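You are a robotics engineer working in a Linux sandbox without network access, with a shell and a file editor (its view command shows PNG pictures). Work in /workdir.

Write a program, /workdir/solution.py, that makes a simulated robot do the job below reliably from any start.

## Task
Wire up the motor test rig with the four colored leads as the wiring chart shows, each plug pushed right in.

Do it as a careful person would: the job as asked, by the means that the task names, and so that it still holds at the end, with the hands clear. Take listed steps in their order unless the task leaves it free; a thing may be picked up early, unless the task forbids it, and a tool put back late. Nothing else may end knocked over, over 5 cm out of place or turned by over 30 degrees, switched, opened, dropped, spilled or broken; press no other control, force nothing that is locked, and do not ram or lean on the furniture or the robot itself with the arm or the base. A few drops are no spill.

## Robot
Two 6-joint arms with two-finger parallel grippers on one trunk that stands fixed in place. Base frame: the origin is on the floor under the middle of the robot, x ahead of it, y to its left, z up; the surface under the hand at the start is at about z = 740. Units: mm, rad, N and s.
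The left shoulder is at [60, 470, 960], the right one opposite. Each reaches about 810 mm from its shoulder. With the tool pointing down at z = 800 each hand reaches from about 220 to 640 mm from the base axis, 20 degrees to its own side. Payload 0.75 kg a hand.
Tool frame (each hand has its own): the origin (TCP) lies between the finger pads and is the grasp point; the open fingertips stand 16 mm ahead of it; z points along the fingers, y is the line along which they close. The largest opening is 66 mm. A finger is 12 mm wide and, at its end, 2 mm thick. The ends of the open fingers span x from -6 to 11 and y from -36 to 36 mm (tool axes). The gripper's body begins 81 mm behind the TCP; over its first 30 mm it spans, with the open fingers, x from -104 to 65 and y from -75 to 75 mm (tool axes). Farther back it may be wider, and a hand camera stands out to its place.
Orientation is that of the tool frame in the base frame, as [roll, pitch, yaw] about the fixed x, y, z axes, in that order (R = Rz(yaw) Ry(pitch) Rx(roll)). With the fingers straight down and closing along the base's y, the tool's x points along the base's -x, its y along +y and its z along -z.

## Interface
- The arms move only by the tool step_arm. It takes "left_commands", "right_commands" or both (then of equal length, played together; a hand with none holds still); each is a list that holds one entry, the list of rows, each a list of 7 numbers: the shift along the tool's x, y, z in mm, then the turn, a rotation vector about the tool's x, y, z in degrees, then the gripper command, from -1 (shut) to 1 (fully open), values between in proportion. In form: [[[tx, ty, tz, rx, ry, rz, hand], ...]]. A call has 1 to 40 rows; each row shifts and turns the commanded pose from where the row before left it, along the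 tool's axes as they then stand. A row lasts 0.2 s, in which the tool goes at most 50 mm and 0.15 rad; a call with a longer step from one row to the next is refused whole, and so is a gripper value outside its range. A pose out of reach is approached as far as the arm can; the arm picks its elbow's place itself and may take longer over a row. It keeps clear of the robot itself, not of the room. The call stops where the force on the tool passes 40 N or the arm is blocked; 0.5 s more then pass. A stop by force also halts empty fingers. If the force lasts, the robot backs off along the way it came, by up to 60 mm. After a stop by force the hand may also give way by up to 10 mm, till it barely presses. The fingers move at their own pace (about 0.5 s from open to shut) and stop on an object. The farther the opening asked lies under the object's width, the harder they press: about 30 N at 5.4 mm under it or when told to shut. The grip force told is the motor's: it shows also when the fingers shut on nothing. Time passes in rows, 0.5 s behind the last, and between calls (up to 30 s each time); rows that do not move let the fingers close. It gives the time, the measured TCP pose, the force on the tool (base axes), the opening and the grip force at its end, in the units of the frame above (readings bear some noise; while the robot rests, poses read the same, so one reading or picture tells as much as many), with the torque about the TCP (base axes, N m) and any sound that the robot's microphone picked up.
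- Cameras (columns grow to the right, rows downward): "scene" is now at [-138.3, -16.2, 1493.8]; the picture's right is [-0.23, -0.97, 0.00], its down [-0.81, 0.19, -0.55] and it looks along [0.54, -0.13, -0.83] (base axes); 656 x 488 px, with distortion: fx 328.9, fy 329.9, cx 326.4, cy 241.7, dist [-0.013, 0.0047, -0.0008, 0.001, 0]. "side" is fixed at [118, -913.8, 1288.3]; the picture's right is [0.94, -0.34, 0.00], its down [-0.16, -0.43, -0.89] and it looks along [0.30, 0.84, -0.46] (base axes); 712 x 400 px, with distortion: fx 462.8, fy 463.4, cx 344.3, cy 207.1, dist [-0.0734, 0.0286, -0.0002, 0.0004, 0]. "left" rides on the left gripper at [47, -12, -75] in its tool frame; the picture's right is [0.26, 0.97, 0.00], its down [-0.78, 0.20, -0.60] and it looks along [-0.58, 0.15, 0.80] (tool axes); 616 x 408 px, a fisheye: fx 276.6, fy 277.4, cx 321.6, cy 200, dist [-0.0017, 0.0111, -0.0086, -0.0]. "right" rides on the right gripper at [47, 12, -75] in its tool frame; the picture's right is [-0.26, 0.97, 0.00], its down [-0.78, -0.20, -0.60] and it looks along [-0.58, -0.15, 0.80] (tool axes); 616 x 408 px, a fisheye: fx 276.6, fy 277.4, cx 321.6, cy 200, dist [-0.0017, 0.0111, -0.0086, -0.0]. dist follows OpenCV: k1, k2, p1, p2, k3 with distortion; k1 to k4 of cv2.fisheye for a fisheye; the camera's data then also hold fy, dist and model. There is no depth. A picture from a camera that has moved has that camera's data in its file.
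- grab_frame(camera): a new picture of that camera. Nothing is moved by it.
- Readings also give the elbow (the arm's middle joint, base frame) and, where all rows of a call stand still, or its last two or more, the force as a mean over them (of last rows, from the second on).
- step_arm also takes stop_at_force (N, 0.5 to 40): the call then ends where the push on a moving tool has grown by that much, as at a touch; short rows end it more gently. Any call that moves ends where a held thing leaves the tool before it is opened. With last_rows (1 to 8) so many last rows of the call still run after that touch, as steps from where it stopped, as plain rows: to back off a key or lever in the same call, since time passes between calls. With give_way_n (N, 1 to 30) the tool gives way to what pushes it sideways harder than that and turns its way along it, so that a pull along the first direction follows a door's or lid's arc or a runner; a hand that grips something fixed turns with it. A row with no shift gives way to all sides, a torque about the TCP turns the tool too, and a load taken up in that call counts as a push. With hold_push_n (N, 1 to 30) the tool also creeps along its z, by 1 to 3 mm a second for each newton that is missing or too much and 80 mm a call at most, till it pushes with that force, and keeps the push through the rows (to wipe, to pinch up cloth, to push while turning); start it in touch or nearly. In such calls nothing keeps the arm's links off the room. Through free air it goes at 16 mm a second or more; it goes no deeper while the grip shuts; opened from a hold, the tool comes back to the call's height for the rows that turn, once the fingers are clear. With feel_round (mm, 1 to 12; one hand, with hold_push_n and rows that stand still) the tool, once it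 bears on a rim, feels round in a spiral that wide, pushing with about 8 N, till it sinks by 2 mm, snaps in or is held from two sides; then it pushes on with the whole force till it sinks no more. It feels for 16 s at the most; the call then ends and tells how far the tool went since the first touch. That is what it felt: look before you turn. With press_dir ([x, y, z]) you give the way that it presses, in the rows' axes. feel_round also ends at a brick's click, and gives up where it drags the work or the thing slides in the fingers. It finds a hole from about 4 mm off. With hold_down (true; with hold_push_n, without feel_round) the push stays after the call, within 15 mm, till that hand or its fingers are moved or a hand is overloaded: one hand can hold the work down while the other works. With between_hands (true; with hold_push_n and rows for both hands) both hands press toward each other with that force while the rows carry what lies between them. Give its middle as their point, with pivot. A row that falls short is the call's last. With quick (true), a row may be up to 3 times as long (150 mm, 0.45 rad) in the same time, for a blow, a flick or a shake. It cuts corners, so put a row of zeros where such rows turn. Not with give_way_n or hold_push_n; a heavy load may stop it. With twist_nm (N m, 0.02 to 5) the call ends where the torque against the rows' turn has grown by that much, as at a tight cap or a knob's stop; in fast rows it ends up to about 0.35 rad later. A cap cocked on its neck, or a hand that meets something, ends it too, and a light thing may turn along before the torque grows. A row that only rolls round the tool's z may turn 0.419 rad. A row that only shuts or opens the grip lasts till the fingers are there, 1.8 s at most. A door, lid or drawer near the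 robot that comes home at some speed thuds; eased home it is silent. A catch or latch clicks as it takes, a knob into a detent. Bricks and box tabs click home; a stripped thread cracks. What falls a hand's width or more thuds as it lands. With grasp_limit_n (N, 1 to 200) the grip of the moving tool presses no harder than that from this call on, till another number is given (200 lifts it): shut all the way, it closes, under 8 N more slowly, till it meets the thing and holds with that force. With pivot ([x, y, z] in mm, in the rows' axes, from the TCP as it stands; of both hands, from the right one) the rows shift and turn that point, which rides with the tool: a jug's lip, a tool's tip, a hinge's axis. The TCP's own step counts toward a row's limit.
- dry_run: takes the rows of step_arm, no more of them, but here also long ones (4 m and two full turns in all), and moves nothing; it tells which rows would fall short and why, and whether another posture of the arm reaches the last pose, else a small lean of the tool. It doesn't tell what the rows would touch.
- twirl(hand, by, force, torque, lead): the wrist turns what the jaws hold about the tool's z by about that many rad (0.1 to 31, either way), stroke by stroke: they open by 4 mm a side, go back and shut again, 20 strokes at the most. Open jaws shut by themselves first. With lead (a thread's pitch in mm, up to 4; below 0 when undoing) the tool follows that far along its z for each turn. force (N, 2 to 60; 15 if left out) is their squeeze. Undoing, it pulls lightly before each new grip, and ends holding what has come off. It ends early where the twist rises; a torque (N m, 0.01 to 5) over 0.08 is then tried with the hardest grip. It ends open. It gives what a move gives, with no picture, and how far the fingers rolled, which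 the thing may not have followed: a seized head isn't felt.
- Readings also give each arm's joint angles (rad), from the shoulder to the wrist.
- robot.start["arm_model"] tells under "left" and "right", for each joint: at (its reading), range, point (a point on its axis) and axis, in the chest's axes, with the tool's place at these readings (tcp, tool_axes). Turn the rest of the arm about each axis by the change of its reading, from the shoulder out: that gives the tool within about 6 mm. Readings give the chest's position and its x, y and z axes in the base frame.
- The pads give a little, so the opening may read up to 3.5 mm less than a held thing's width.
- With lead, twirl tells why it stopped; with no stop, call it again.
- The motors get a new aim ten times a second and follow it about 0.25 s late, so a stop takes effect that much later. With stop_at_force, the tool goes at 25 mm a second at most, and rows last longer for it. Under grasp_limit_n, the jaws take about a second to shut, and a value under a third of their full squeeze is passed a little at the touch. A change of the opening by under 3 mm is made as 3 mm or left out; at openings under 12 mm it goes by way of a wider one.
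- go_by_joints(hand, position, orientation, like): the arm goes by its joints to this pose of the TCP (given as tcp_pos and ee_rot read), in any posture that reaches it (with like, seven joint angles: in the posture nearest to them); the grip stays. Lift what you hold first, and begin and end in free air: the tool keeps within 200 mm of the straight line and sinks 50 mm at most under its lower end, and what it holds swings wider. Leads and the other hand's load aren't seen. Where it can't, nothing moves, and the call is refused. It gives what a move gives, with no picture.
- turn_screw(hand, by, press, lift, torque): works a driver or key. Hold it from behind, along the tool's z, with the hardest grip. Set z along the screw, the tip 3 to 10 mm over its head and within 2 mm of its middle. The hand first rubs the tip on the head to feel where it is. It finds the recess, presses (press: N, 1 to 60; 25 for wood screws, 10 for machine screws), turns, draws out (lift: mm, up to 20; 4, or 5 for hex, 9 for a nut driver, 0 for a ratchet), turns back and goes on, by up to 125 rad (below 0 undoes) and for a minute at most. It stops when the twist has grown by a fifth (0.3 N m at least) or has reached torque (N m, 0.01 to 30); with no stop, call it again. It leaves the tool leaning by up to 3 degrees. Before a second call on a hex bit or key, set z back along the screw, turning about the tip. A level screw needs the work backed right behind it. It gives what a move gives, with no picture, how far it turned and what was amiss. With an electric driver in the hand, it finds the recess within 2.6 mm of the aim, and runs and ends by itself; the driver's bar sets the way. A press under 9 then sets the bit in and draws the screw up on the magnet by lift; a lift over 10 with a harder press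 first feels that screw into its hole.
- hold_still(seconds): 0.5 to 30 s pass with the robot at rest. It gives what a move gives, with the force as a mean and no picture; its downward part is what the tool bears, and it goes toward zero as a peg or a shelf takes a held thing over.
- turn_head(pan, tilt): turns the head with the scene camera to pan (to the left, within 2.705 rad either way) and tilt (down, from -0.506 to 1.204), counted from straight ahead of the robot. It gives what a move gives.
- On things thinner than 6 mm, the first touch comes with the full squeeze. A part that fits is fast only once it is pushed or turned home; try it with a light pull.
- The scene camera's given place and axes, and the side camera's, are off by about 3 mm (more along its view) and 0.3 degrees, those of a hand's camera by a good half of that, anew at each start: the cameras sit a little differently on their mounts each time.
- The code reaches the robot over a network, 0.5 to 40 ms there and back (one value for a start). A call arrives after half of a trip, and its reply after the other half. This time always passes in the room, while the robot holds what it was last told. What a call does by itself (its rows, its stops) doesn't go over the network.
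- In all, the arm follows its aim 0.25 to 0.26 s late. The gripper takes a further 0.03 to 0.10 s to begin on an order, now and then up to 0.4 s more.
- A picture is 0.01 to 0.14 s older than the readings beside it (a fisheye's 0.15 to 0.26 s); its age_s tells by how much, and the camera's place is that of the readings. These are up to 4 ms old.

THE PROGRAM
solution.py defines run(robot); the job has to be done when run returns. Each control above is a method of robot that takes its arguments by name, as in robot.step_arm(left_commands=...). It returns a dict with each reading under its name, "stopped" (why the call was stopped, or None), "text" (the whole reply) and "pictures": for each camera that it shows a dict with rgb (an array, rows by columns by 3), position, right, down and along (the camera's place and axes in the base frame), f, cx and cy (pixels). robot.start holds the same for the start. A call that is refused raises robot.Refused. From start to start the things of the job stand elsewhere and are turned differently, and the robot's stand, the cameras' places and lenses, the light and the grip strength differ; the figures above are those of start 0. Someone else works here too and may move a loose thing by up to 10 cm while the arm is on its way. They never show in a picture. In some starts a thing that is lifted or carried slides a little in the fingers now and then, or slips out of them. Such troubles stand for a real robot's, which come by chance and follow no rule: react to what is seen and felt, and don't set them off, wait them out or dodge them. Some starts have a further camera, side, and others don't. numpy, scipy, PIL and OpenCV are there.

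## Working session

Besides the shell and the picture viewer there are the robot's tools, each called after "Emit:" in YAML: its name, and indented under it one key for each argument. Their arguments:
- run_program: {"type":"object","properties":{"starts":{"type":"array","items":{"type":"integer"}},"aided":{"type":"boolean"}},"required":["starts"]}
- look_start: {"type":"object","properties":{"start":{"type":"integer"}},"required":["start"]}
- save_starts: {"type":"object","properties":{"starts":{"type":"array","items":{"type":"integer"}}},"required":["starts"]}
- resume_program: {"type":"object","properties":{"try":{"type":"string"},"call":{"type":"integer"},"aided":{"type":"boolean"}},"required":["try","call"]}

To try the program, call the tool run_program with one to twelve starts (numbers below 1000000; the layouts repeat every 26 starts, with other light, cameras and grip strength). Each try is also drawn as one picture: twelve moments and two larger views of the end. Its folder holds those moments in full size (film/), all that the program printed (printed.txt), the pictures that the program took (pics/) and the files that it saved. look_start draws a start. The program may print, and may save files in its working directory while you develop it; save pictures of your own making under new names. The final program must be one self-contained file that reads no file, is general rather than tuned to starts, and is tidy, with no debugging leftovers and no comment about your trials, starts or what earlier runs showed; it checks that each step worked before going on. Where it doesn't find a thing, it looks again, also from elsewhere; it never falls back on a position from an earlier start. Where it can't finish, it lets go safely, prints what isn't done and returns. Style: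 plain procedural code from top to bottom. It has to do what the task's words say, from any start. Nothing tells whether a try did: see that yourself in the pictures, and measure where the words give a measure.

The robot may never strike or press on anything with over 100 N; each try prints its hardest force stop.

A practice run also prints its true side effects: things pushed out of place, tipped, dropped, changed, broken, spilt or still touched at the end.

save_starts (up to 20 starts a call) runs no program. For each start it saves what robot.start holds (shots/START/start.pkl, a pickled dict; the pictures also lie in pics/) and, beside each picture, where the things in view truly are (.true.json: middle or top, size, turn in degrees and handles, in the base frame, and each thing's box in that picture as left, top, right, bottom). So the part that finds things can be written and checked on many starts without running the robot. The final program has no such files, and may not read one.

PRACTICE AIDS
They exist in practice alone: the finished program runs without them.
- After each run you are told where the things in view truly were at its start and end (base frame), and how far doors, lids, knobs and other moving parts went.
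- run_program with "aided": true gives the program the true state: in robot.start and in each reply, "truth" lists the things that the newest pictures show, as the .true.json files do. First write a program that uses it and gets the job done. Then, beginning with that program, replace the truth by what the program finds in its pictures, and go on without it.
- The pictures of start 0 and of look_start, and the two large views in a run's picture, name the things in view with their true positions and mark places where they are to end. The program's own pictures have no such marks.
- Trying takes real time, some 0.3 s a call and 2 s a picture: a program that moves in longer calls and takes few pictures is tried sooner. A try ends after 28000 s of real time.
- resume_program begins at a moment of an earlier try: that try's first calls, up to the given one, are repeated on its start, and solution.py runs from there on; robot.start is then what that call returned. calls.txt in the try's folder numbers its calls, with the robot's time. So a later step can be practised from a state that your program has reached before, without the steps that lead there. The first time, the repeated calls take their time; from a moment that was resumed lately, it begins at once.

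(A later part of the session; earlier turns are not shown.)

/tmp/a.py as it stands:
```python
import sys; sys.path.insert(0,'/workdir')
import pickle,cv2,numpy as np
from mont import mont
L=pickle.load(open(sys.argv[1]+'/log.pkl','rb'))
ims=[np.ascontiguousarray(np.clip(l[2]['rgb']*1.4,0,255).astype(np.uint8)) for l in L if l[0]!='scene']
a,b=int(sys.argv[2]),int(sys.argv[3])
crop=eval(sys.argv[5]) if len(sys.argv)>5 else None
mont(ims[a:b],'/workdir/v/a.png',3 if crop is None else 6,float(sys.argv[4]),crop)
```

Emit:
run_program:
  starts: [0,1,9]
  aided: true

```text
start 0: the program ran to its end; ended at 110 s after 74 calls; force stops 0; side effects: none; picture: runs/034_start0/film.png
truly, at the start (base frame, mm): red lead middle [295.0, -43.0, 744.0]; red plug middle [400.0, 11.0, 745.0], turned -85.0 degrees; red plug middle [407.0, -79.0, 745.0], turned -85.0 degrees; black lead middle [343.0, -412.0, 743.0]; black plug middle [441.0, -349.0, 745.0], turned -80.0 degrees; black plug middle [458.0, -437.0, 745.0], turned -80.0 degrees; yellow lead middle [312.0, 26.0, 743.0]; yellow plug middle [426.0, 53.0, 745.0], turned -99.0 degrees; yellow plug middle [412.0, -36.0, 745.0], turned -99.0 degrees; blue lead middle [359.0, -179.0, 743.0]; blue plug middle [459.0, -117.0, 745.0], turned -81.0 degrees; blue plug middle [473.0, -206.0, 745.0], turned -81.0 degrees; bench supply middle [590.0, 99.0, 796.0], turned -89.0 degrees; speed controller middle [584.0, -95.0, 789.0], turned -90.0 degrees; motor stand middle [630.0, -294.0, 806.0], turned -84.0 degrees; distance sensor middle [468.0, 375.0, 763.0], turned -90.0 degrees
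truly, at the end (base frame, mm): red lead middle [295.0, -43.0, 744.0]; red plug middle [400.0, 11.0, 745.0], turned -85.0 degrees; red plug middle [407.0, -79.0, 745.0], turned -85.0 degrees; black lead middle [343.0, -412.0, 743.0]; black plug middle [441.0, -349.0, 745.0], turned -80.0 degrees; black plug middle [458.0, -437.0, 745.0], turned -80.0 degrees; yellow lead middle [312.0, 26.0, 743.0]; yellow plug middle [426.0, 53.0, 745.0], turned -99.0 degrees; yellow plug middle [412.0, -36.0, 745.0], turned -99.0 degrees; blue lead middle [383.0, -195.0, 753.0]; blue plug middle [507.0, -167.0, 780.0], turned -90.0 degrees; blue plug middle [466.0, -205.0, 745.0], turned -64.0 degrees; rover controller middle [339.0, 403.0, 749.0], turned -98.0 degrees; gear motor middle [338.0, 498.0, 751.0], turned -175.0 degrees; distance sensor middle [468.0, 375.0, 763.0], turned -90.0 degrees; lithium cell middle [474.0, 432.0, 755.0], turned -90.0 degrees
The robot refused a move: enough
Not done: supply -, supply +, controller IN+, controller IN-, controller OUT A, motor M1, motor M2

start 1: the program ran to its end; ended at 122 s after 79 calls; force stops 0; side effects: none; picture: runs/034_start1/film.png
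truly, at the start (base frame, mm): red lead middle [283.0, -22.0, 743.0]; red plug middle [373.0, 52.0, 745.0], turned -73.0 degrees; red plug middle [399.0, -34.0, 745.0], turned -73.0 degrees; black lead middle [298.0, -318.0, 743.0]; black plug middle [406.0, -272.0, 745.0], turned -89.0 degrees; black plug middle [406.0, -362.0, 745.0], turned -89.0 degrees; yellow lead middle [287.0, 221.0, 743.0]; yellow plug middle [404.0, 234.0, 745.0], turned -106.0 degrees; yellow plug middle [379.0, 148.0, 745.0], turned -106.0 degrees; blue lead middle [262.0, -165.0, 743.0]; blue plug middle [379.0, -151.0, 745.0], turned -106.0 degrees; blue plug middle [354.0, -238.0, 745.0], turned -106.0 degrees; bench supply middle [519.0, 104.0, 796.0], turned -91.0 degrees; speed controller middle [534.0, -88.0, 789.0], turned -93.0 degrees; motor stand middle [555.0, -300.0, 806.0], turned -93.0 degrees; distance sensor middle [418.0, 375.0, 763.0], turned -90.0 degrees
truly, at the end (base frame, mm): red lead middle [333.0, -19.0, 753.0]; red plug middle [463.0, -10.0, 780.0], turned -95.0 degrees; red plug middle [408.0, -41.0, 745.0], turned -70.0 degrees; black lead middle [298.0, -318.0, 743.0]; black plug middle [406.0, -272.0, 745.0], turned -89.0 degrees; black plug middle [406.0, -362.0, 745.0], turned -89.0 degrees; yellow lead middle [287.0, 221.0, 743.0]; yellow plug middle [404.0, 234.0, 745.0], turned -106.0 degrees; yellow plug middle [379.0, 148.0, 745.0], turned -106.0 degrees; blue lead middle [262.0, -165.0, 743.0]; blue plug middle [379.0, -151.0, 745.0], turned -106.0 degrees; blue plug middle [354.0, -238.0, 745.0], turned -106.0 degrees; rover controller middle [289.0, 403.0, 749.0], turned -98.0 degrees; gear motor middle [288.0, 498.0, 751.0], turned -175.0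 degrees; distance sensor middle [418.0, 375.0, 763.0], turned -90.0 degrees; lithium cell middle [424.0, 432.0, 755.0], turned -90.0 degrees
The robot refused a move: enough
Not done: supply -, supply +, controller IN-, controller OUT A, controller OUT B, motor M1, motor M2

start 9: the program ran to its end; ended at 123 s after 79 calls; force stops 0; side effects: none; picture: runs/034_start9/film.png
truly, at the start (base frame, mm): red lead middle [248.0, 163.0, 743.0]; red plug middle [365.0, 148.0, 745.0], turned -120.0 degrees; red plug middle [320.0, 70.0, 745.0], turned -120.0 degrees; black lead middle [244.0, -226.0, 743.0]; black plug middle [340.0, -159.0, 745.0], turned -78.0 degrees; black plug middle [359.0, -247.0, 745.0], turned -78.0 degrees; yellow lead middle [241.0, 303.0, 743.0]; yellow plug middle [358.0, 296.0, 745.0], turned -116.0 degrees; yellow plug middle [319.0, 215.0, 745.0], turned -116.0 degrees; blue lead middle [253.0, -16.0, 743.0]; blue plug middle [370.0, -30.0, 745.0], turned -120.0 degrees; blue plug middle [325.0, -108.0, 745.0], turned -120.0 degrees; bench supply middle [515.0, 250.0, 796.0], turned -97.0 degrees; motor stand middle [516.0, -170.0, 806.0], turned -104.0 degrees; speed controller middle [514.0, 52.0, 789.0], turned -93.0 degrees; distance sensor middle [368.0, 525.0, 763.0], turned -90.0 degrees
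truly, at the end (base frame, mm): red lead middle [248.0, 163.0, 743.0]; red plug middle [365.0, 148.0, 745.0], turned -120.0 degrees; red plug middle [320.0, 70.0, 745.0], turned -120.0 degrees; black lead middle [244.0, -226.0, 743.0]; black plug middle [340.0, -159.0, 745.0], turned -78.0 degrees; black plug middle [359.0, -247.0, 745.0], turned -78.0 degrees; yellow lead middle [241.0, 303.0, 743.0]; yellow plug middle [358.0, 296.0, 745.0], turned -116.0 degrees; yellow plug middle [319.0, 215.0, 745.0], turned -116.0 degrees; blue lead middle [291.0, -17.0, 754.0]; blue plug middle [433.0, -16.0, 780.0], turned -93.0 degrees; blue plug middle [327.0, -115.0, 745.0], turned -121.0 degrees; red thumb nut middle [384.0, -558.0, 837.0], turned -90.0 degrees; distance sensor middle [368.0, 525.0, 763.0], turned -90.0 degrees; rover controller middle [239.0, 553.0, 749.0], turned -98.0 degrees; motor pinion middle [384.0, -588.0, 781.0], turned to 0.0 degrees (shut 0.0, open 360.0)
truly, parts that move: motor pinion turns from 0 (shut) to 360 (open) degrees: 0 at the start, 0 to 0 on the way, 0 at the end
The robot refused a move: enough
Not done: supply -, supply +, controller IN+, controller IN-, controller OUT A, motor M1, motor M2
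```

```bash
cd /workdir; for s in 0 1 9; do grep -vE "mount|chart|^ box|table" runs/034_start$s/dbg.txt | sed -E 's/ +/ /g' | cut -c1-170; done
```

```text
== blue 6 [(array([ 458., -116.]), 10, 1.15), (array([ 472., -204.]), 10, 1.12)]
 plan right [ 458. -116. 745.5] 10 tilt 0.45 False OUT B 0 2.8
 down [1.8 1.3 3.5] 0.5 [-0.1 1.5 12.5] 2.7
 grip 9.9 30.3 [1.2 1.4 0.7] [-3.8 0. 1.7] [-4.4 -4.3 3.3]
 box OUT B [-6.9 -5.7 -4.9] [0.9 0.8 1.2] 0.93
 socket moved [ 7.3 -6. -0.8] 1.0 tip [-28.6 0.1 31.7] 0.8 0.1 at [-76.8 19.5 0.1]
 socket moved [-0.1 -0.2 1.9] 0.84 tip [-28.6 0.1 31.7] 0.77 0.7 at [-22.9 3.3 -1.6]
 socket moved [-0.2 0.2 0.2] 0.93 tip [-28.6 0.1 31.7] 0.89 0.8 at [-7.8 -1. 0.2]
 in [0. 0.3] [-3.3 0.9 0.4] 2.1:-1 4.2:-3 5.0:-1 5.6:-9 [5.6 1.3 0.2] T [7. 1. 0.] y0 p2 box[584 -95]0
 kind 0 OUT B right
 down [ 1. -0.2 5.5] 1.0 [-1.8 1.8 5.3] 1.4
 hold 4.0 61 [1.7 0.3 5.4] [ 1.5 -0.2 25.4] 0.75
 push 5 [10.6 0.7 0.9] [-8.5 -4.5 1.3] T [12. 0. 0.5] y0 p1 box[584 -95]0
 push 5 [11.8 0.9 0.9] [-12.1 -5.2 2.7] T [13. 0. 0.5] y0 p1 box[584 -95]0
 push 5 [12.3 1.1 1.2] [-12.3 -5.2 3.1] T [13. 0. 0.] y0 p0 box[584 -95]0
 push 7 [13. 0.9 1.2] [-14.3 -5.4 3.2] T [14. 0. 0.] y0 p0 box[584 -95]0
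 push 9 [13.5 1. 1.3] [-16. -5.1 3.3] T [15. -1. 0.] y0 p0 box[584 -94]0
 ! right 94 ['heard: snap']
 push 11 [17.2 0.8 1.4] [-13.4 -3.3 3.4] T [18. -0.5 0. ] y1 p0 box[584 -94]0
 box OUT B [-6.7 -5.5 -5. ] [1. 0.8 1.3] 0.92
 check OUT B gap 0.5 1.0
RESULT in OUT B
The robot refused a move: enough
Not done: supply -, supply +, controller IN+, controller IN-, controller OUT A, motor M1, motor M2
== red 6 [(array([400., -30.]), 20, 1.11), (array([372., 54.]), 20, 1.09)]
 plan left [372. 54. 745.5] 20 tilt 0.55 False IN+ 0 1.5
 down [-0.1 -0. -1.5] -4.5 [-3.1 6.1 5.3] 1.9
 grip 9.9 33.2 [ 0.9 -0.7 -0. ] [ 1.4 -0.5 1. ] [-3. 6.5 1.8]
 box IN+ [ 3.2 -6.8 2.8] [-0.6 0.3 0.3] 0.96
 socket moved [-1.4 0.2 0.5] 1.0 tip [-29.3 0.1 34.1] 0.87 1.0 at [-66.2 -14.8 2.4]
 socket moved [-1.1 -0.2 -0.6] 1.0 tip [-29.3 0.1 34.1] 0.92 0.3 at [-20.9 -3.1 1.3]
 socket moved [-0.1 -0.1 -0.3] 0.97 tip [-29.3 0.1 34.1] 0.97 1.6 at [-7.5 -0.8 0.3]
 in [0. 0.3] [-4.2 -0.7 0.1] 0.1:0 1.9:-0 3.9:-0 4.5:-2 5.2:-5 [ 5.2 -0.2 -0.4] T [ 6.1 -0.1 0.5] y-1 p-1 box[534 -88]-3
 kind 0 IN+ left
 down [1.5 0.6 3.9] 1.0 [ 0.3 -0.7 8. ] 0.9
 hold 1.4 99 [1.5 0.5 3.8] [-1.9 -0.9 25.6] 0.55
 push 5 [ 6.3 0. -0.6] [-9.3 5.8 -0.2] T [ 7.1 -0. -0.5] y-1 p-1 box[534 -88]-3
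 push 7 [ 9.2 0.4 -0.6] [-6.4 2.8 -2.6] T [10. 0.6 -0.5] y-2 p-1 box[534 -88]-3
 push 7 [11.6 0.4 -0.3] [-7.7 4.9 -2.4] T [12.1 -0.3 -0.5] y-2 p-1 box[534 -88]-3
 push 7 [12. 0.3 -0.3] [-10.3 4.9 -0.2] T [12.1 -0.3 -0.5] y-2 p-1 box[534 -88]-3
 push 9 [12.7 0.3 -0.5] [-11.2 4.6 -0.7] T [13.1 -0.2 -0.5] y-2 p-1 box[534 -88]-3
 push 11 [13.3 0.3 -0.5] [-12.1 4.9 -1.8] T [14.1 0.3 -0.5] y-1 p-1 box[534 -88]-3
 push 13 [13.7 0.1 -0.6] [-11.7 1.6 -3.9] T [14.1 -0.2 0. ] y-2 p0 box[534 -88]-3
 push 15 [14.6 0.1 -0.9] [-17.2 5.2 0.4] T [15.1 -0.1 0. ] y-2 p0 box[534 -88]-3
 ! left 108 ['heard: snap']
 push 17 [19.6 1.7 -0.5] [-15.3 2.7 -3.3] T [17.8 -0.7 0. ] y-1 p0 box[535 -87]-4
 box IN+ [ 4.2 -5.5 3.2] [-0.5 0.6 -0.2] 0.88
 check IN+ gap 0.7 1.0
RESULT in IN+
The robot refused a move: enough
Not done: supply -, supply +, controller IN-, controller OUT A, controller OUT B, motor M1, motor M2
== blue 6 [(array([ 318., -108.]), -30, 1.05), (array([362., -30.]), -30, 1.04)]
 plan right [362. -30. 745.5] -30 tilt 0.45 False OUT B 0 1.1
 down [-0.3 1.1 -0.6] -2.0 [0.5 4.4 8.7] 2.0
 grip 9.9 22.7 [ 0.8 0.5 -0.3] [ 0.8 -0.4 0.7] [-3.8 -7.2 2. ]
 box OUT B [12.1 -6.1 -0.9] [-1.8 -2.6 0.1] 0.95
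 socket moved [0.1 3.6 3.3] 1.0 tip [-30.1 -0.4 28. ] 0.83 5.1 at [-72.8 7.9 -2.7]
 socket moved [-1.3 -0.5 -2.1] 0.82 tip [-30.1 -0.4 28. ] 0.93 1.1 at [-20.1 3.4 2.4]
 socket moved [-0.8 0.4 -0.1] 0.88 tip [-30.1 -0.4 28. ] 0.92 0.3 at [-7.4 1.8 1.3]
 in [0. 0.3] [-4.1 0.5 0.4] 1.2:-2 3.6:-2 4.1:-4 4.3:-5 [ 4.3 0.1 -0.1] T [ 4.6 0.2 -0.5] y0 p1 box[514 52]-3
 kind 0 OUT B right
 down [-0.3 -0.2 2.5] 1.0 [ 2.6 -0.1 6. ] 2.0
 hold 1.1 66 [-0.2 -0.2 2.3] [ 3.3 -2. 26.3] 0.55
 push 5 [ 6.3 -0.2 -0.9] [-8.1 -6. -1.2] T [ 5.6 -0.3 0.6] y1 p3 box[514 52]-3
 push 7 [ 9. -0.4 -0.4] [-7.4 -5.7 -1.4] T [ 8.7 -0.1 0. ] y1 p2 box[514 52]-3
 push 7 [11.5 -0.4 0.4] [-8.4 -5.3 0.5] T [11.7 0.1 0.5] y1 p1 box[514 52]-3
 push 7 [12.6 -0.5 0.2] [-9.7 -4.8 4.5] T [12.7 -0.4 0.5] y0 p1 box[514 52]-3
 push 7 [12.8 -0.4 0.1] [-11.3 -7.2 5.5] T [12.7 0.1 0. ] y1 p0 box[514 52]-3
 push 9 [13.2 -0.2 0.3] [-12.5 -8.9 1.3] T [12.7 0.1 0. ] y1 p0 box[514 52]-3
 push 11 [13.9 -0.4 1.3] [-14.6 -6.4 0. ] T [13.7 0.2 0.5] y1 p-1 box[514 52]-3
 push 13 [14.4 -0.3 0.8] [-16.5 -8.3 1.2] T [13.7 0.2 0. ] y1 p0 box[514 52]-3
 ! right 108 ['heard: snap']
 push 15 [18.6 -0.6 1.3] [-16.3 -5.7 -1.3] T [17.7 -0.6 0.5] y1 p-1 box[514 52]-3
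 box OUT B [12.2 -6.5 -1. ] [-1.8 -2.7 0.1] 0.96
 check OUT B gap -0.2 0.69
RESULT in OUT B
The robot refused a move: enough
Not done: supply -, supply +, controller IN+, controller IN-, controller OUT A, motor M1, motor M2
```

```bash
cd /workdir && ls && wc -l src/*.py && cat exp/a.py && cat build.py
```

```text
__pycache__
aim.py
aim2.pkl
aim2.py
build.py
cam0.py
dbg.py
e1.py
e2.py
ed.py
exp
fails.py
frfit.py
h_backup.py
heldstat.py
ins.py
kin0.py
lib0.py
lv.py
mont.py
mot.py
mounts.pkl
pick.py
pics
plan_test.py
runs
shots
solution.py
src
src_028
src_030
src_031
src_032
start0
strained.py
v
vis.py
  160 src/a_base.py
  232 src/b_arm.py
  409 src/c_see.py
  652 src/d_job.py
 1453 total
COUNT = [0]; LIMIT = 60
_push_home = push_home
def push_home(bot, rig, job):
    COUNT[0] += 1; job.kind = (COUNT[0] + int(bot.robot.start['left_tcp_pos'][0])) % 3
    print('   kind', job.kind, job.socket[1], job.hand)
    return _push_home(bot, rig, job)
_rock = rock
def rock(bot, job, push):
    kind = getattr(job, 'kind', 0); depth = pin_place(bot, job)[0]
    if kind == 0: return _rock(bot, job, push)
    if kind == 1:
        A = np.linspace(0, 2 * np.pi, 13)
        poses = [pin_pose(job, depth, job.aim, 0.03 * np.sin(a), 0.02 * np.sin(2 * a)) for a in A]
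        return press_through(bot, job.hand, poses, push * job.R[:, 0])
    p, T = pressing(bot.arms[job.hand], *pin_pose(job, depth, job.aim + (0, -1.5)), (push - 2) * job.R[:, 0])
    return send(bot, job.hand, [(p + 6 * job.R @ [0, np.cos(a), np.sin(a)], T) for a in np.arange(1, 13) * np.pi / 4] + [(p, T)])
_survey = survey
def survey(bot, rig):
    if bot.reply['t'] > LIMIT: raise bot.robot.Refused('enough')
    return _survey(bot, rig)
import sys,re
src=''.join(open('/workdir/src/'+f).read() for f in('a_base.py','b_arm.py','c_see.py','d_job.py'))
if len(sys.argv)>1 and sys.argv[1]=='final':
    src='\n'.join(l for l in src.split('\n') if not l.rstrip().endswith('#D'))
else:
    src=src.replace("import pickle  #D","import pickle, builtins\n_f=[]\ndef print(*a):\n    if not _f: _f.append(open('dbg.txt','w'))\n    builtins.print(*a,file=_f[0],flush=True)\n    if str(a[0]).startswith(('Not','All','The')): builtins.print(*a)")
    if len(sys.argv)>1: src+='\n'+open(sys.argv[1]).read()
    src+='''
_run=run
def run(robot):
    try: _run(robot)
    finally: pickle.dump((robot.start['arm_model'], LOG), open('log.pkl', 'wb')); pickle.dump(NUDGES, open('nudges.pkl', 'wb'))
'''
open('/workdir/solution.py','w').write(src)
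```

```bash
cd /workdir && cat src/a_base.py src/b_arm.py
```

```text
"""Wires up the motor test rig as its wiring chart shows.

The head camera reads the chart and finds the three boxes and the loose plugs. Each plug is
taken by the hand that reaches it, or laid down for the other hand, aimed at its socket with
the hand's camera and pushed straight in till it snaps. Units: mm, rad and N.
"""
import itertools
from types import SimpleNamespace
import pickle  #D

import cv2
import numpy as np
from scipy.ndimage import gaussian_filter1d
from scipy.spatial import cKDTree
from scipy.spatial.transform import Rotation
np.set_printoptions(precision=1, suppress=True, linewidth=200)  #D
LOG, TAG, NUDGES = [], [None], []  #D

TABLE = 740.0
UP = np.array([0, 0, 1.0])
HANDS = {'left': 1, 'right': -1}
OTHER = {'left': 'right', 'right': 'left'}

# Weights of red, green and blue under which a thing is brighter than what surrounds it.
BRIGHT = np.array([0.3, 0.5, 0.2])
PALE = np.array([0, 0.5, 0.5])
TINT = {'red': np.array([0.7, -0.7, 0]), 'blue': np.array([-0.6, 0, 0.6]),
        'yellow': np.array([0.6, 0, -0.6]), 'black': -BRIGHT}

# A box's frame lies at the foot of the middle of its face: x into the box, y left, z up.
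# The sockets are listed from left to right, as on the chart: y, radius and tint of the disc.
BOXES = {
    'supply': dict(half=65, foot=-0.5, top=108.8, height=112,
                   sockets={'-': (22, 9.9, -BRIGHT), '+': (-22, 9.45, TINT['red'])}),
    'controller': dict(half=100, foot=1.0, top=82.2, height=98,
                       sockets={'IN+': (72, 9.45, TINT['red']), 'IN-': (28, 9.9, -BRIGHT),
                                'OUT A': (-28, 9.3, BRIGHT), 'OUT B': (-72, 9.3, BRIGHT)}),
    'motor': dict(half=65, foot=2.6, top=70.6, height=132,
                  sockets={'M1': (22, 9.4, PALE), 'M2': (-22, 9.4, PALE)}),
}
BOX_DEPTH = 130
SOCKET_HEIGHT = 40.0
SOCKETS = [(box, label) for box in BOXES for label in BOXES[box]['sockets']]

# A plug's frame lies in the middle of its square body, with x along the pin.
PLUG_HALF = 5.5
PLUG_FRONT = 15.0
PIN = 18.0
PIN_TIP = np.array([33.3, 0, -0.3])
LEAD = 305.0     # from plug to plug

# The edges of a finger that its hand's camera sees, from the pad: two ends and the outward direction.
FINGER_EDGES = np.array([[(9.55, 4.15, 11.6), (14.55, 14.85, -13.1), (1, 1, 0)],
                         [(6.7, 0, 16.1), (0.3, -0.1, 15.95), (0, -1, 0)],
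                         [(-2.9, 0.45, 10.4), (-14.45, 3.65, -21.4), (0, -1, 0)]])

JOINT_STIFFNESS = np.array([148, 230, 350, 65, 200, 10.0])   # N m per rad
# By how much each joint's command leads it once it moves backward or forward, with the arm drawn in.
JOINT_LEAD = np.array([[-3, 7.5, -6.5, -2, -5, -2], [3, 18.5, 6.5, 2, 1, 2]]) * 1e-3
LEAD_SPREAD = np.array([1.5, 7, 3, 2, 2, 2]) * 1e-3
HEEL = np.array([9, 0, 16.0])   # the edge of the fingertips that is lowest when they tilt forward
OPEN = 26.0      # opening of the fingers around a plug
HELD = 10.0      # opening read with a plug between the fingers
HOVER = 115.0    # distance from which a plug is first looked at
OVER_SOCKET = np.array([-50, 0, 125.0])   # place of the hand from which it sees a box's face


# ---------------------------------------------------------------- geometry

def rot(vector):
    return Rotation.from_rotvec(vector).as_matrix()


def rot_y(angle):
    c, s = np.cos(angle), np.sin(angle)
    return np.array([[c, 0, s], [0, 1, 0], [-s, 0, c]])


def rot_z(angle):
    c, s = np.cos(angle), np.sin(angle)
    return np.array([[c, -s, 0], [s, c, 0], [0, 0, 1]])


def rotvec(R):
    return Rotation.from_matrix(R).as_rotvec()


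def heading_of(R):
    return np.arctan2(R[1, 0], R[0, 0])


def wrap(angle):
    return (angle + np.pi) % (2 * np.pi) - np.pi


def unit(v):
    return v / (np.linalg.norm(v, axis=-1, keepdims=True) + 1e-9)


def ramp(value, low, high):
    return np.clip((value - low) / (high - low), 0, 1)


def grid(xs, ys, zs):
    return np.array(list(itertools.product(xs, ys, zs)), float)


def tool_axes(heading, tilt, roll=0.0):
    """Fingers down, then tilted forward, rolled about the forward line and turned to heading."""
    c, s = np.cos(roll), np.sin(roll)
    return rot_z(heading) @ np.array([[1, 0, 0], [0, c, -s], [0, s, c]]) @ rot_y(np.pi - tilt)


def tool_angles(R):
    heading, roll, pitch = Rotation.from_matrix(R @ rot_y(np.pi)).as_euler('ZXY')
    return np.array([heading, -pitch, roll])


def socket_offset(socket):
    return np.array([0, BOXES[socket[0]]['sockets'][socket[1]][0], SOCKET_HEIGHT])


def socket_pose(rig, socket):
    p, R = rig.boxes[socket[0]]
    return p + R @ socket_offset(socket), R


def free_sockets(rig, colour):
    return [socket for socket in rig.wiring[colour] if socket not in rig.filled]


def blocks_of(rig):
    """The boxes, the supply's knob and the plugs that are in: a box's name and two corners in its frame."""
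    blocks = [(name, (0, -b['half'], 0), (BOX_DEPTH, b['half'], b['height'])) for name, b in BOXES.items()]
    blocks.append(('supply', (-12, -52, 80), (0, -28, 104)))
    return blocks + [(s[0], socket_offset(s) - (45, 6, 6), socket_offset(s) + (0, 6, 6)) for s in rig.filled]


def finger_points(opening, side):
    """Points on the outline of one finger, in the tool's frame."""
    points = []
    for up in np.linspace(0, 96, 9):
        wide = min(5 + 0.38 * up, 27)
        inner, outer = opening / 2 + 0.11 * up, opening / 2 + min(2 + 0.5 * up, 30)
        points += [grid([2.5 - wide, 2.5, 2.5 + wide], [side * inner], [17 - up]),
                   grid([2.5 - 0.7 * wide, 2.5, 2.5 + 0.7 * wide], [side * outer], [17 - up])]
    return np.vstack(points)


HAND_POINTS = np.vstack([
    finger_points(OPEN, 1), finger_points(OPEN, -1),
    grid([-30, 30], np.linspace(-75, 75, 9), [-81]),
    grid(np.linspace(-115, -40, 5), [-22, 0, 22], [-85]),
    grid([45, 65], [-22, 0, 22], [-65])])
WRIST_POINTS = np.vstack([
    grid([-30, 30], np.linspace(-75, 75, 7), [-110]),
    grid(np.linspace(-115, -40, 4), [-22, 22], [-140]),
    grid([-30, 30], [-30, 30], [-140, -170, -200, -230])])
HAND_AND_PLUG_POINTS = np.vstack([HAND_POINTS, grid([-34, -20, 25], [0], [12, 34])])


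# ---------------------------------------------------------------- the arms

def make_arm(start, hand):
    model = start['arm_model'][hand]
    points = np.array(model['point'] + [model['tcp']]) @ np.array(start['chest axes'])
    shoulder, elbow, wrist, tcp = points[[1, 3, 5, 7]] + start['chest position']
    return SimpleNamespace(
        shoulder=shoulder, links=np.linalg.norm([elbow - shoulder, wrist - elbow, tcp - wrist], axis=1),
        lead=JOINT_LEAD.copy(), command=None, camera=None, grip=1.0, parked=False)


def joints_for(arm, p, R):
    """Waist, shoulder, elbow, forearm roll, wrist pitch and wrist roll for a pose of the tool."""
    upper, fore, tool = arm.links
    w = p - tool * R[:, 2] - arm.shoulder
    waist = np.arctan2(w[1], w[0])
    elbow = np.arccos(np.clip((w @ w - upper ** 2 - fore ** 2) / (2 * upper * fore), -1, 1))
    shoulder = (np.arctan2(np.hypot(w[0], w[1]), w[2])
                - np.arctan2(fore * np.sin(elbow), upper + fore * np.cos(elbow)))
    M = (rot_z(waist) @ rot_y(shoulder + elbow)).T @ R
    return np.array([waist, shoulder, elbow, np.arctan2(M[1, 2], M[0, 2]),
                     np.arccos(np.clip(M[2, 2], -1, 1)), np.arctan2(M[2, 1], -M[2, 0])])


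def pose_for(arm, q):
    upper = rot_z(q[0]) @ rot_y(q[1])
    fore = upper @ rot_y(q[2])
    tool = fore @ rot_z(q[3]) @ rot_y(q[4]) @ rot_z(q[5])
    return arm.shoulder + arm.links @ np.array([upper[:, 2], fore[:, 2], tool[:, 2]]), tool


def leads_at(arm, q):
    """The joints' leads in a posture: the shoulder's sag and friction grow as the arm reaches out."""
    out = arm.links[:2] @ np.sin([q[1], q[1] + q[2]])
    return arm.lead - np.outer([87e-6 * out, 17e-6 * out], np.eye(6)[1])


def spring_for(arm, q, force):
    """By how much the joints' commands have to be wound up for a force at the tool."""
    levers = np.array([pose_for(arm, q + d)[0] - pose_for(arm, q)[0] for d in 1e-5 * np.eye(6)]) * 100
    return levers @ force / JOINT_STIFFNESS


def pressing(arm, p, R, force):
    """The command with which the tool, held at this pose, presses with about this force."""
    q = joints_for(arm, p, R)
    leads, spring = leads_at(arm, q), spring_for(arm, q, force)
    return pose_for(arm, q + spring + np.clip(np.mean(leads, 0) + spring, *leads))


def leeway(arm, p, R):
    """How far a pose is from the arm's limits and its singular postures; below 0 it won't do."""
    q = joints_for(arm, p, R)
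    reach = np.linalg.norm(p - arm.links[2] * R[:, 2] - arm.shoulder)
    return min((arm.links[0] + arm.links[1] - 14 - reach) / 100, (reach - 190) / 100,
               1.35 - q[1], q[4] - 0.2, 2.0 - q[4], 1.6 - abs(q[3]), 2.9 - abs(q[5]))


def clearance(rig, p, R, points=HAND_POINTS):
    """Distance from the hand to the things of the rig and to the chart behind it."""
    blocks = blocks_of(rig) + [('controller', (210, -250, 0), (400, 250, 400))]
    placed = points @ R.T + p
    local = {name: (placed - at) @ axes for name, (at, axes) in rig.boxes.items()}
    least = np.inf
    for name, low, high in blocks:
        out = np.maximum(low - local[name], local[name] - high)
        inside = np.minimum(out.max(1), 0)
        least = min(least, (np.linalg.norm(np.maximum(out, 0), axis=1) + inside).min())
    return least


def body_of(arm, p, R):
    """Points on the hand, the wrist and the forearm for a pose of the tool."""
    q = joints_for(arm, p, R)
    fore = rot_z(q[0]) @ rot_y(q[1] + q[2])
    forearm = grid([-25, 25], [-25, 25], np.linspace(0, -arm.links[1], 8)) @ fore.T - arm.links[2] * R[:, 2]
    return p + np.vstack([np.vstack([HAND_POINTS, WRIST_POINTS]) @ R.T, forearm])


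def measured(bot, hand):
    return (np.array(bot.reply[hand + '_tcp_pos'], float),
            Rotation.from_euler('xyz', bot.reply[hand + '_ee_rot']).as_matrix())


def force_on(bot, hand):
    return np.array(bot.reply.get(hand + '_mean force', bot.reply[hand + '_contact_force']))


def holds_plug(bot, hand):
    return bot.arms[hand].grip < -0.9 and bot.reply[hand + '_opening'] > HELD - 3


def note(bot, reply):
    bot.reply = reply
    bot.snaps += 'snap' in reply['text']
    bot.pops += 'pop' in reply['text']


def send(bot, hand, poses, still=0, step=35.0, **options):
    """Commands the tool through the poses, then rests; False if the robot stopped on the way."""
    arm = bot.arms[hand]
    arm.parked = False
    track = [arm.command]
    for p, R in poses:
        p0, R0 = track[-1]
        turn = rotvec(R0.T @ R)
        n = int(np.ceil(max(np.linalg.norm(p - p0) / step, np.linalg.norm(turn) / 0.13, 0.5)))
        track += [(p0 + (p - p0) * i / n, R0 @ rot(turn * i / n)) for i in range(1, n + 1)]
    track += [track[-1]] * still
    for first in range(0, len(track) - 1, 40):
        part = track[first:first + 41]
        rows = [np.r_[(p - p0) @ R0, np.degrees(rotvec(R0.T @ R)), arm.grip].tolist()
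                for (p0, R0), (p, R) in zip(part, part[1:])]
        note(bot, bot.robot.step_arm(**{hand + '_commands': [rows]}, **options))
        arm.command = part[-1]
        extra = [l for l in bot.reply['text'].split('\n') if not l.startswith(('left', 'right', 'chest', 'head ', 't:', 'stops so'))]  #D
        if extra: print('   !', hand, round(bot.reply['t']), [e[:200] for e in extra])  #D
        if bot.reply['stopped']:
            arm.command = measured(bot, hand)
            return False
    return True


def set_fingers(bot, hand, opening):
    bot.arms[hand].grip = opening / 33 - 1
    return send(bot, hand, [], still=4)


def nudge(bot, hand, p, R, free=True, still=0):
    """A short, exact move: each joint's command leads by what its friction takes, as learnt in free air."""
    arm = bot.arms[hand]
    now, goal = joints_for(arm, *measured(bot, hand)), joints_for(arm, p, R)
    way, (low, high) = wrap(goal - now), leads_at(arm, goal)
    resting = np.clip(wrap(joints_for(arm, *arm.command) - now), 0.85 * low + 0.15 * high, 0.15 * low + 0.85 * high)
    lead = np.where(way > 0.001, high, np.where(way < -0.001, low, resting))
    done = send(bot, hand, [pose_for(arm, goal + lead)], still, step=20)
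    if done and free:
        short = np.clip(wrap(goal - joints_for(arm, *measured(bot, hand))), -0.015, 0.015)
        arm.lead += short * (np.abs(way) > 0.001) * np.where([way < 0, way > 0], 0.75, 0.5)
        arm.lead = np.clip(arm.lead, JOINT_LEAD - 0.018, JOINT_LEAD + 0.018)
        half = np.diff(JOINT_LEAD, axis=0)[0] / 2
        spread = np.clip(np.diff(arm.lead, axis=0)[0] / 2 - half, -LEAD_SPREAD, LEAD_SPREAD)
        arm.lead = np.mean(arm.lead, 0) + np.outer([-1, 1], half + spread)
    NUDGES.append((hand, free, way, wrap(goal - joints_for(arm, *measured(bot, hand))), measured(bot, hand)[0] - p, arm.lead - JOINT_LEAD))  #D
    return done


def settle(bot, hand, p, R, within=1.5, tries=3):
    for _ in range(tries):
        if not nudge(bot, hand, p, R):
            return False
        if np.linalg.norm(measured(bot, hand)[0] - p) < within:
            break
    return True


def touch_down(bot, hand, p, R, doubt):
    """Lowers the fingertips till they touch, which is expected within doubt of p."""
    if not (settle(bot, hand, p + (doubt + 4) * UP, R, 2) and nudge(bot, hand, p + doubt * UP, R, still=2)):
        return False
    bearing = min(force_on(bot, hand)[2], 5)
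    for height in np.arange(doubt - 2.5, -doubt - 4, -2.5):
        if not nudge(bot, hand, p + height * UP, R, free=False, still=2):
            return False
        if measured(bot, hand)[0][2] > p[2] + height + 1.2 and force_on(bot, hand)[2] > bearing + 3:
            break
    print('   down', measured(bot, hand)[0] - p, height, force_on(bot, hand), round(bearing, 1))  #D
    return True


def press_through(bot, hand, poses, force):
    """Leads the tool through close-set poses while it presses with a force."""
    arm = bot.arms[hand]
    track = np.array([joints_for(arm, *pose) for pose in poses])
    low, high = leads_at(arm, track[0])
    leads = (high + low) / 2 + (high - low) / 2 * np.tanh(np.diff(track, axis=0) / 0.0006)
    aims = track + np.vstack([leads[:1], leads]) + spring_for(arm, track[0], force)
    return send(bot, hand, [pose_for(arm, aim) for aim in aims], step=45)


def path_through(stations):
    """Close-set poses through stations given as x, y, z, heading, tilt and roll."""
    poses = []
    for a, b in zip(stations, stations[1:]):
        n = int(np.ceil(max(np.linalg.norm((b - a)[:3]) / 32, np.linalg.norm((b - a)[3:]) / 0.11) - 0.01))
        poses += [(s[:3], tool_axes(*s[3:])) for s in np.linspace(a, b, n + 1)[1:]]
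    return poses


def travel(bot, rig, hand, p, R):
    """Goes to a pose in free air by the lowest way that keeps off the boxes and the arm's limits."""
    arm = bot.arms[hand]
    points = HAND_AND_PLUG_POINTS if holds_plug(bot, hand) else HAND_POINTS
    other = cKDTree(body_of(bot.arms[OTHER[hand]], *measured(bot, OTHER[hand])))

    def station(p, R):
        angles, waist = tool_angles(R), joints_for(arm, p, R)[0]
        return np.r_[p, waist + wrap(angles[0] - waist), angles[1:]]

    def margin(p, R):
        apart = other.query(body_of(arm, p, R))[0].min()
        return min(leeway(arm, p, R) + 0.05, (clearance(rig, p, R, points) - 18) / 100, (apart - 50) / 100)

    begin, end = station(*arm.command), station(p, R)
    enough = min(0, margin(*arm.command), margin(p, R)) - 0.01
    best = None
    for height, tilt in itertools.product((85, 130, 185, 240), (None, 0.15, 0.0, 0.4)):
        over = np.array([begin, end])
        over[:, 2] = np.maximum(over[:, 2], TABLE + height)
        middle = [] if tilt is None else [np.r_[np.mean(over, 0)[:4], tilt, 0]]
        poses = path_through([begin, over[0], *middle, over[1], end]) or [(p, R)]
        worst = min(margin(*pose) for pose in poses)
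        if best is None or worst > best[0]:
            best = worst, poses
        if worst >= enough:
            break
    if best[0] < enough or height > 130 or tilt is not None: print('   path', hand, round(best[0], 2), round(enough, 2), height, tilt)  #D
    return send(bot, hand, best[1])


def park(bot, rig, hand):
    """Takes the hand out of the head camera's view and out of the other hand's way."""
    arm = bot.arms[hand]
    if arm.parked:
        return
    pose = np.array([290, 430 * HANDS[hand], 1000.0]), tool_axes(0, 0.1)
    if rig.boxes:
        arm.parked = travel(bot, rig, hand, *pose)
    else:
        arm.parked = send(bot, hand, [pose], step=45)
```

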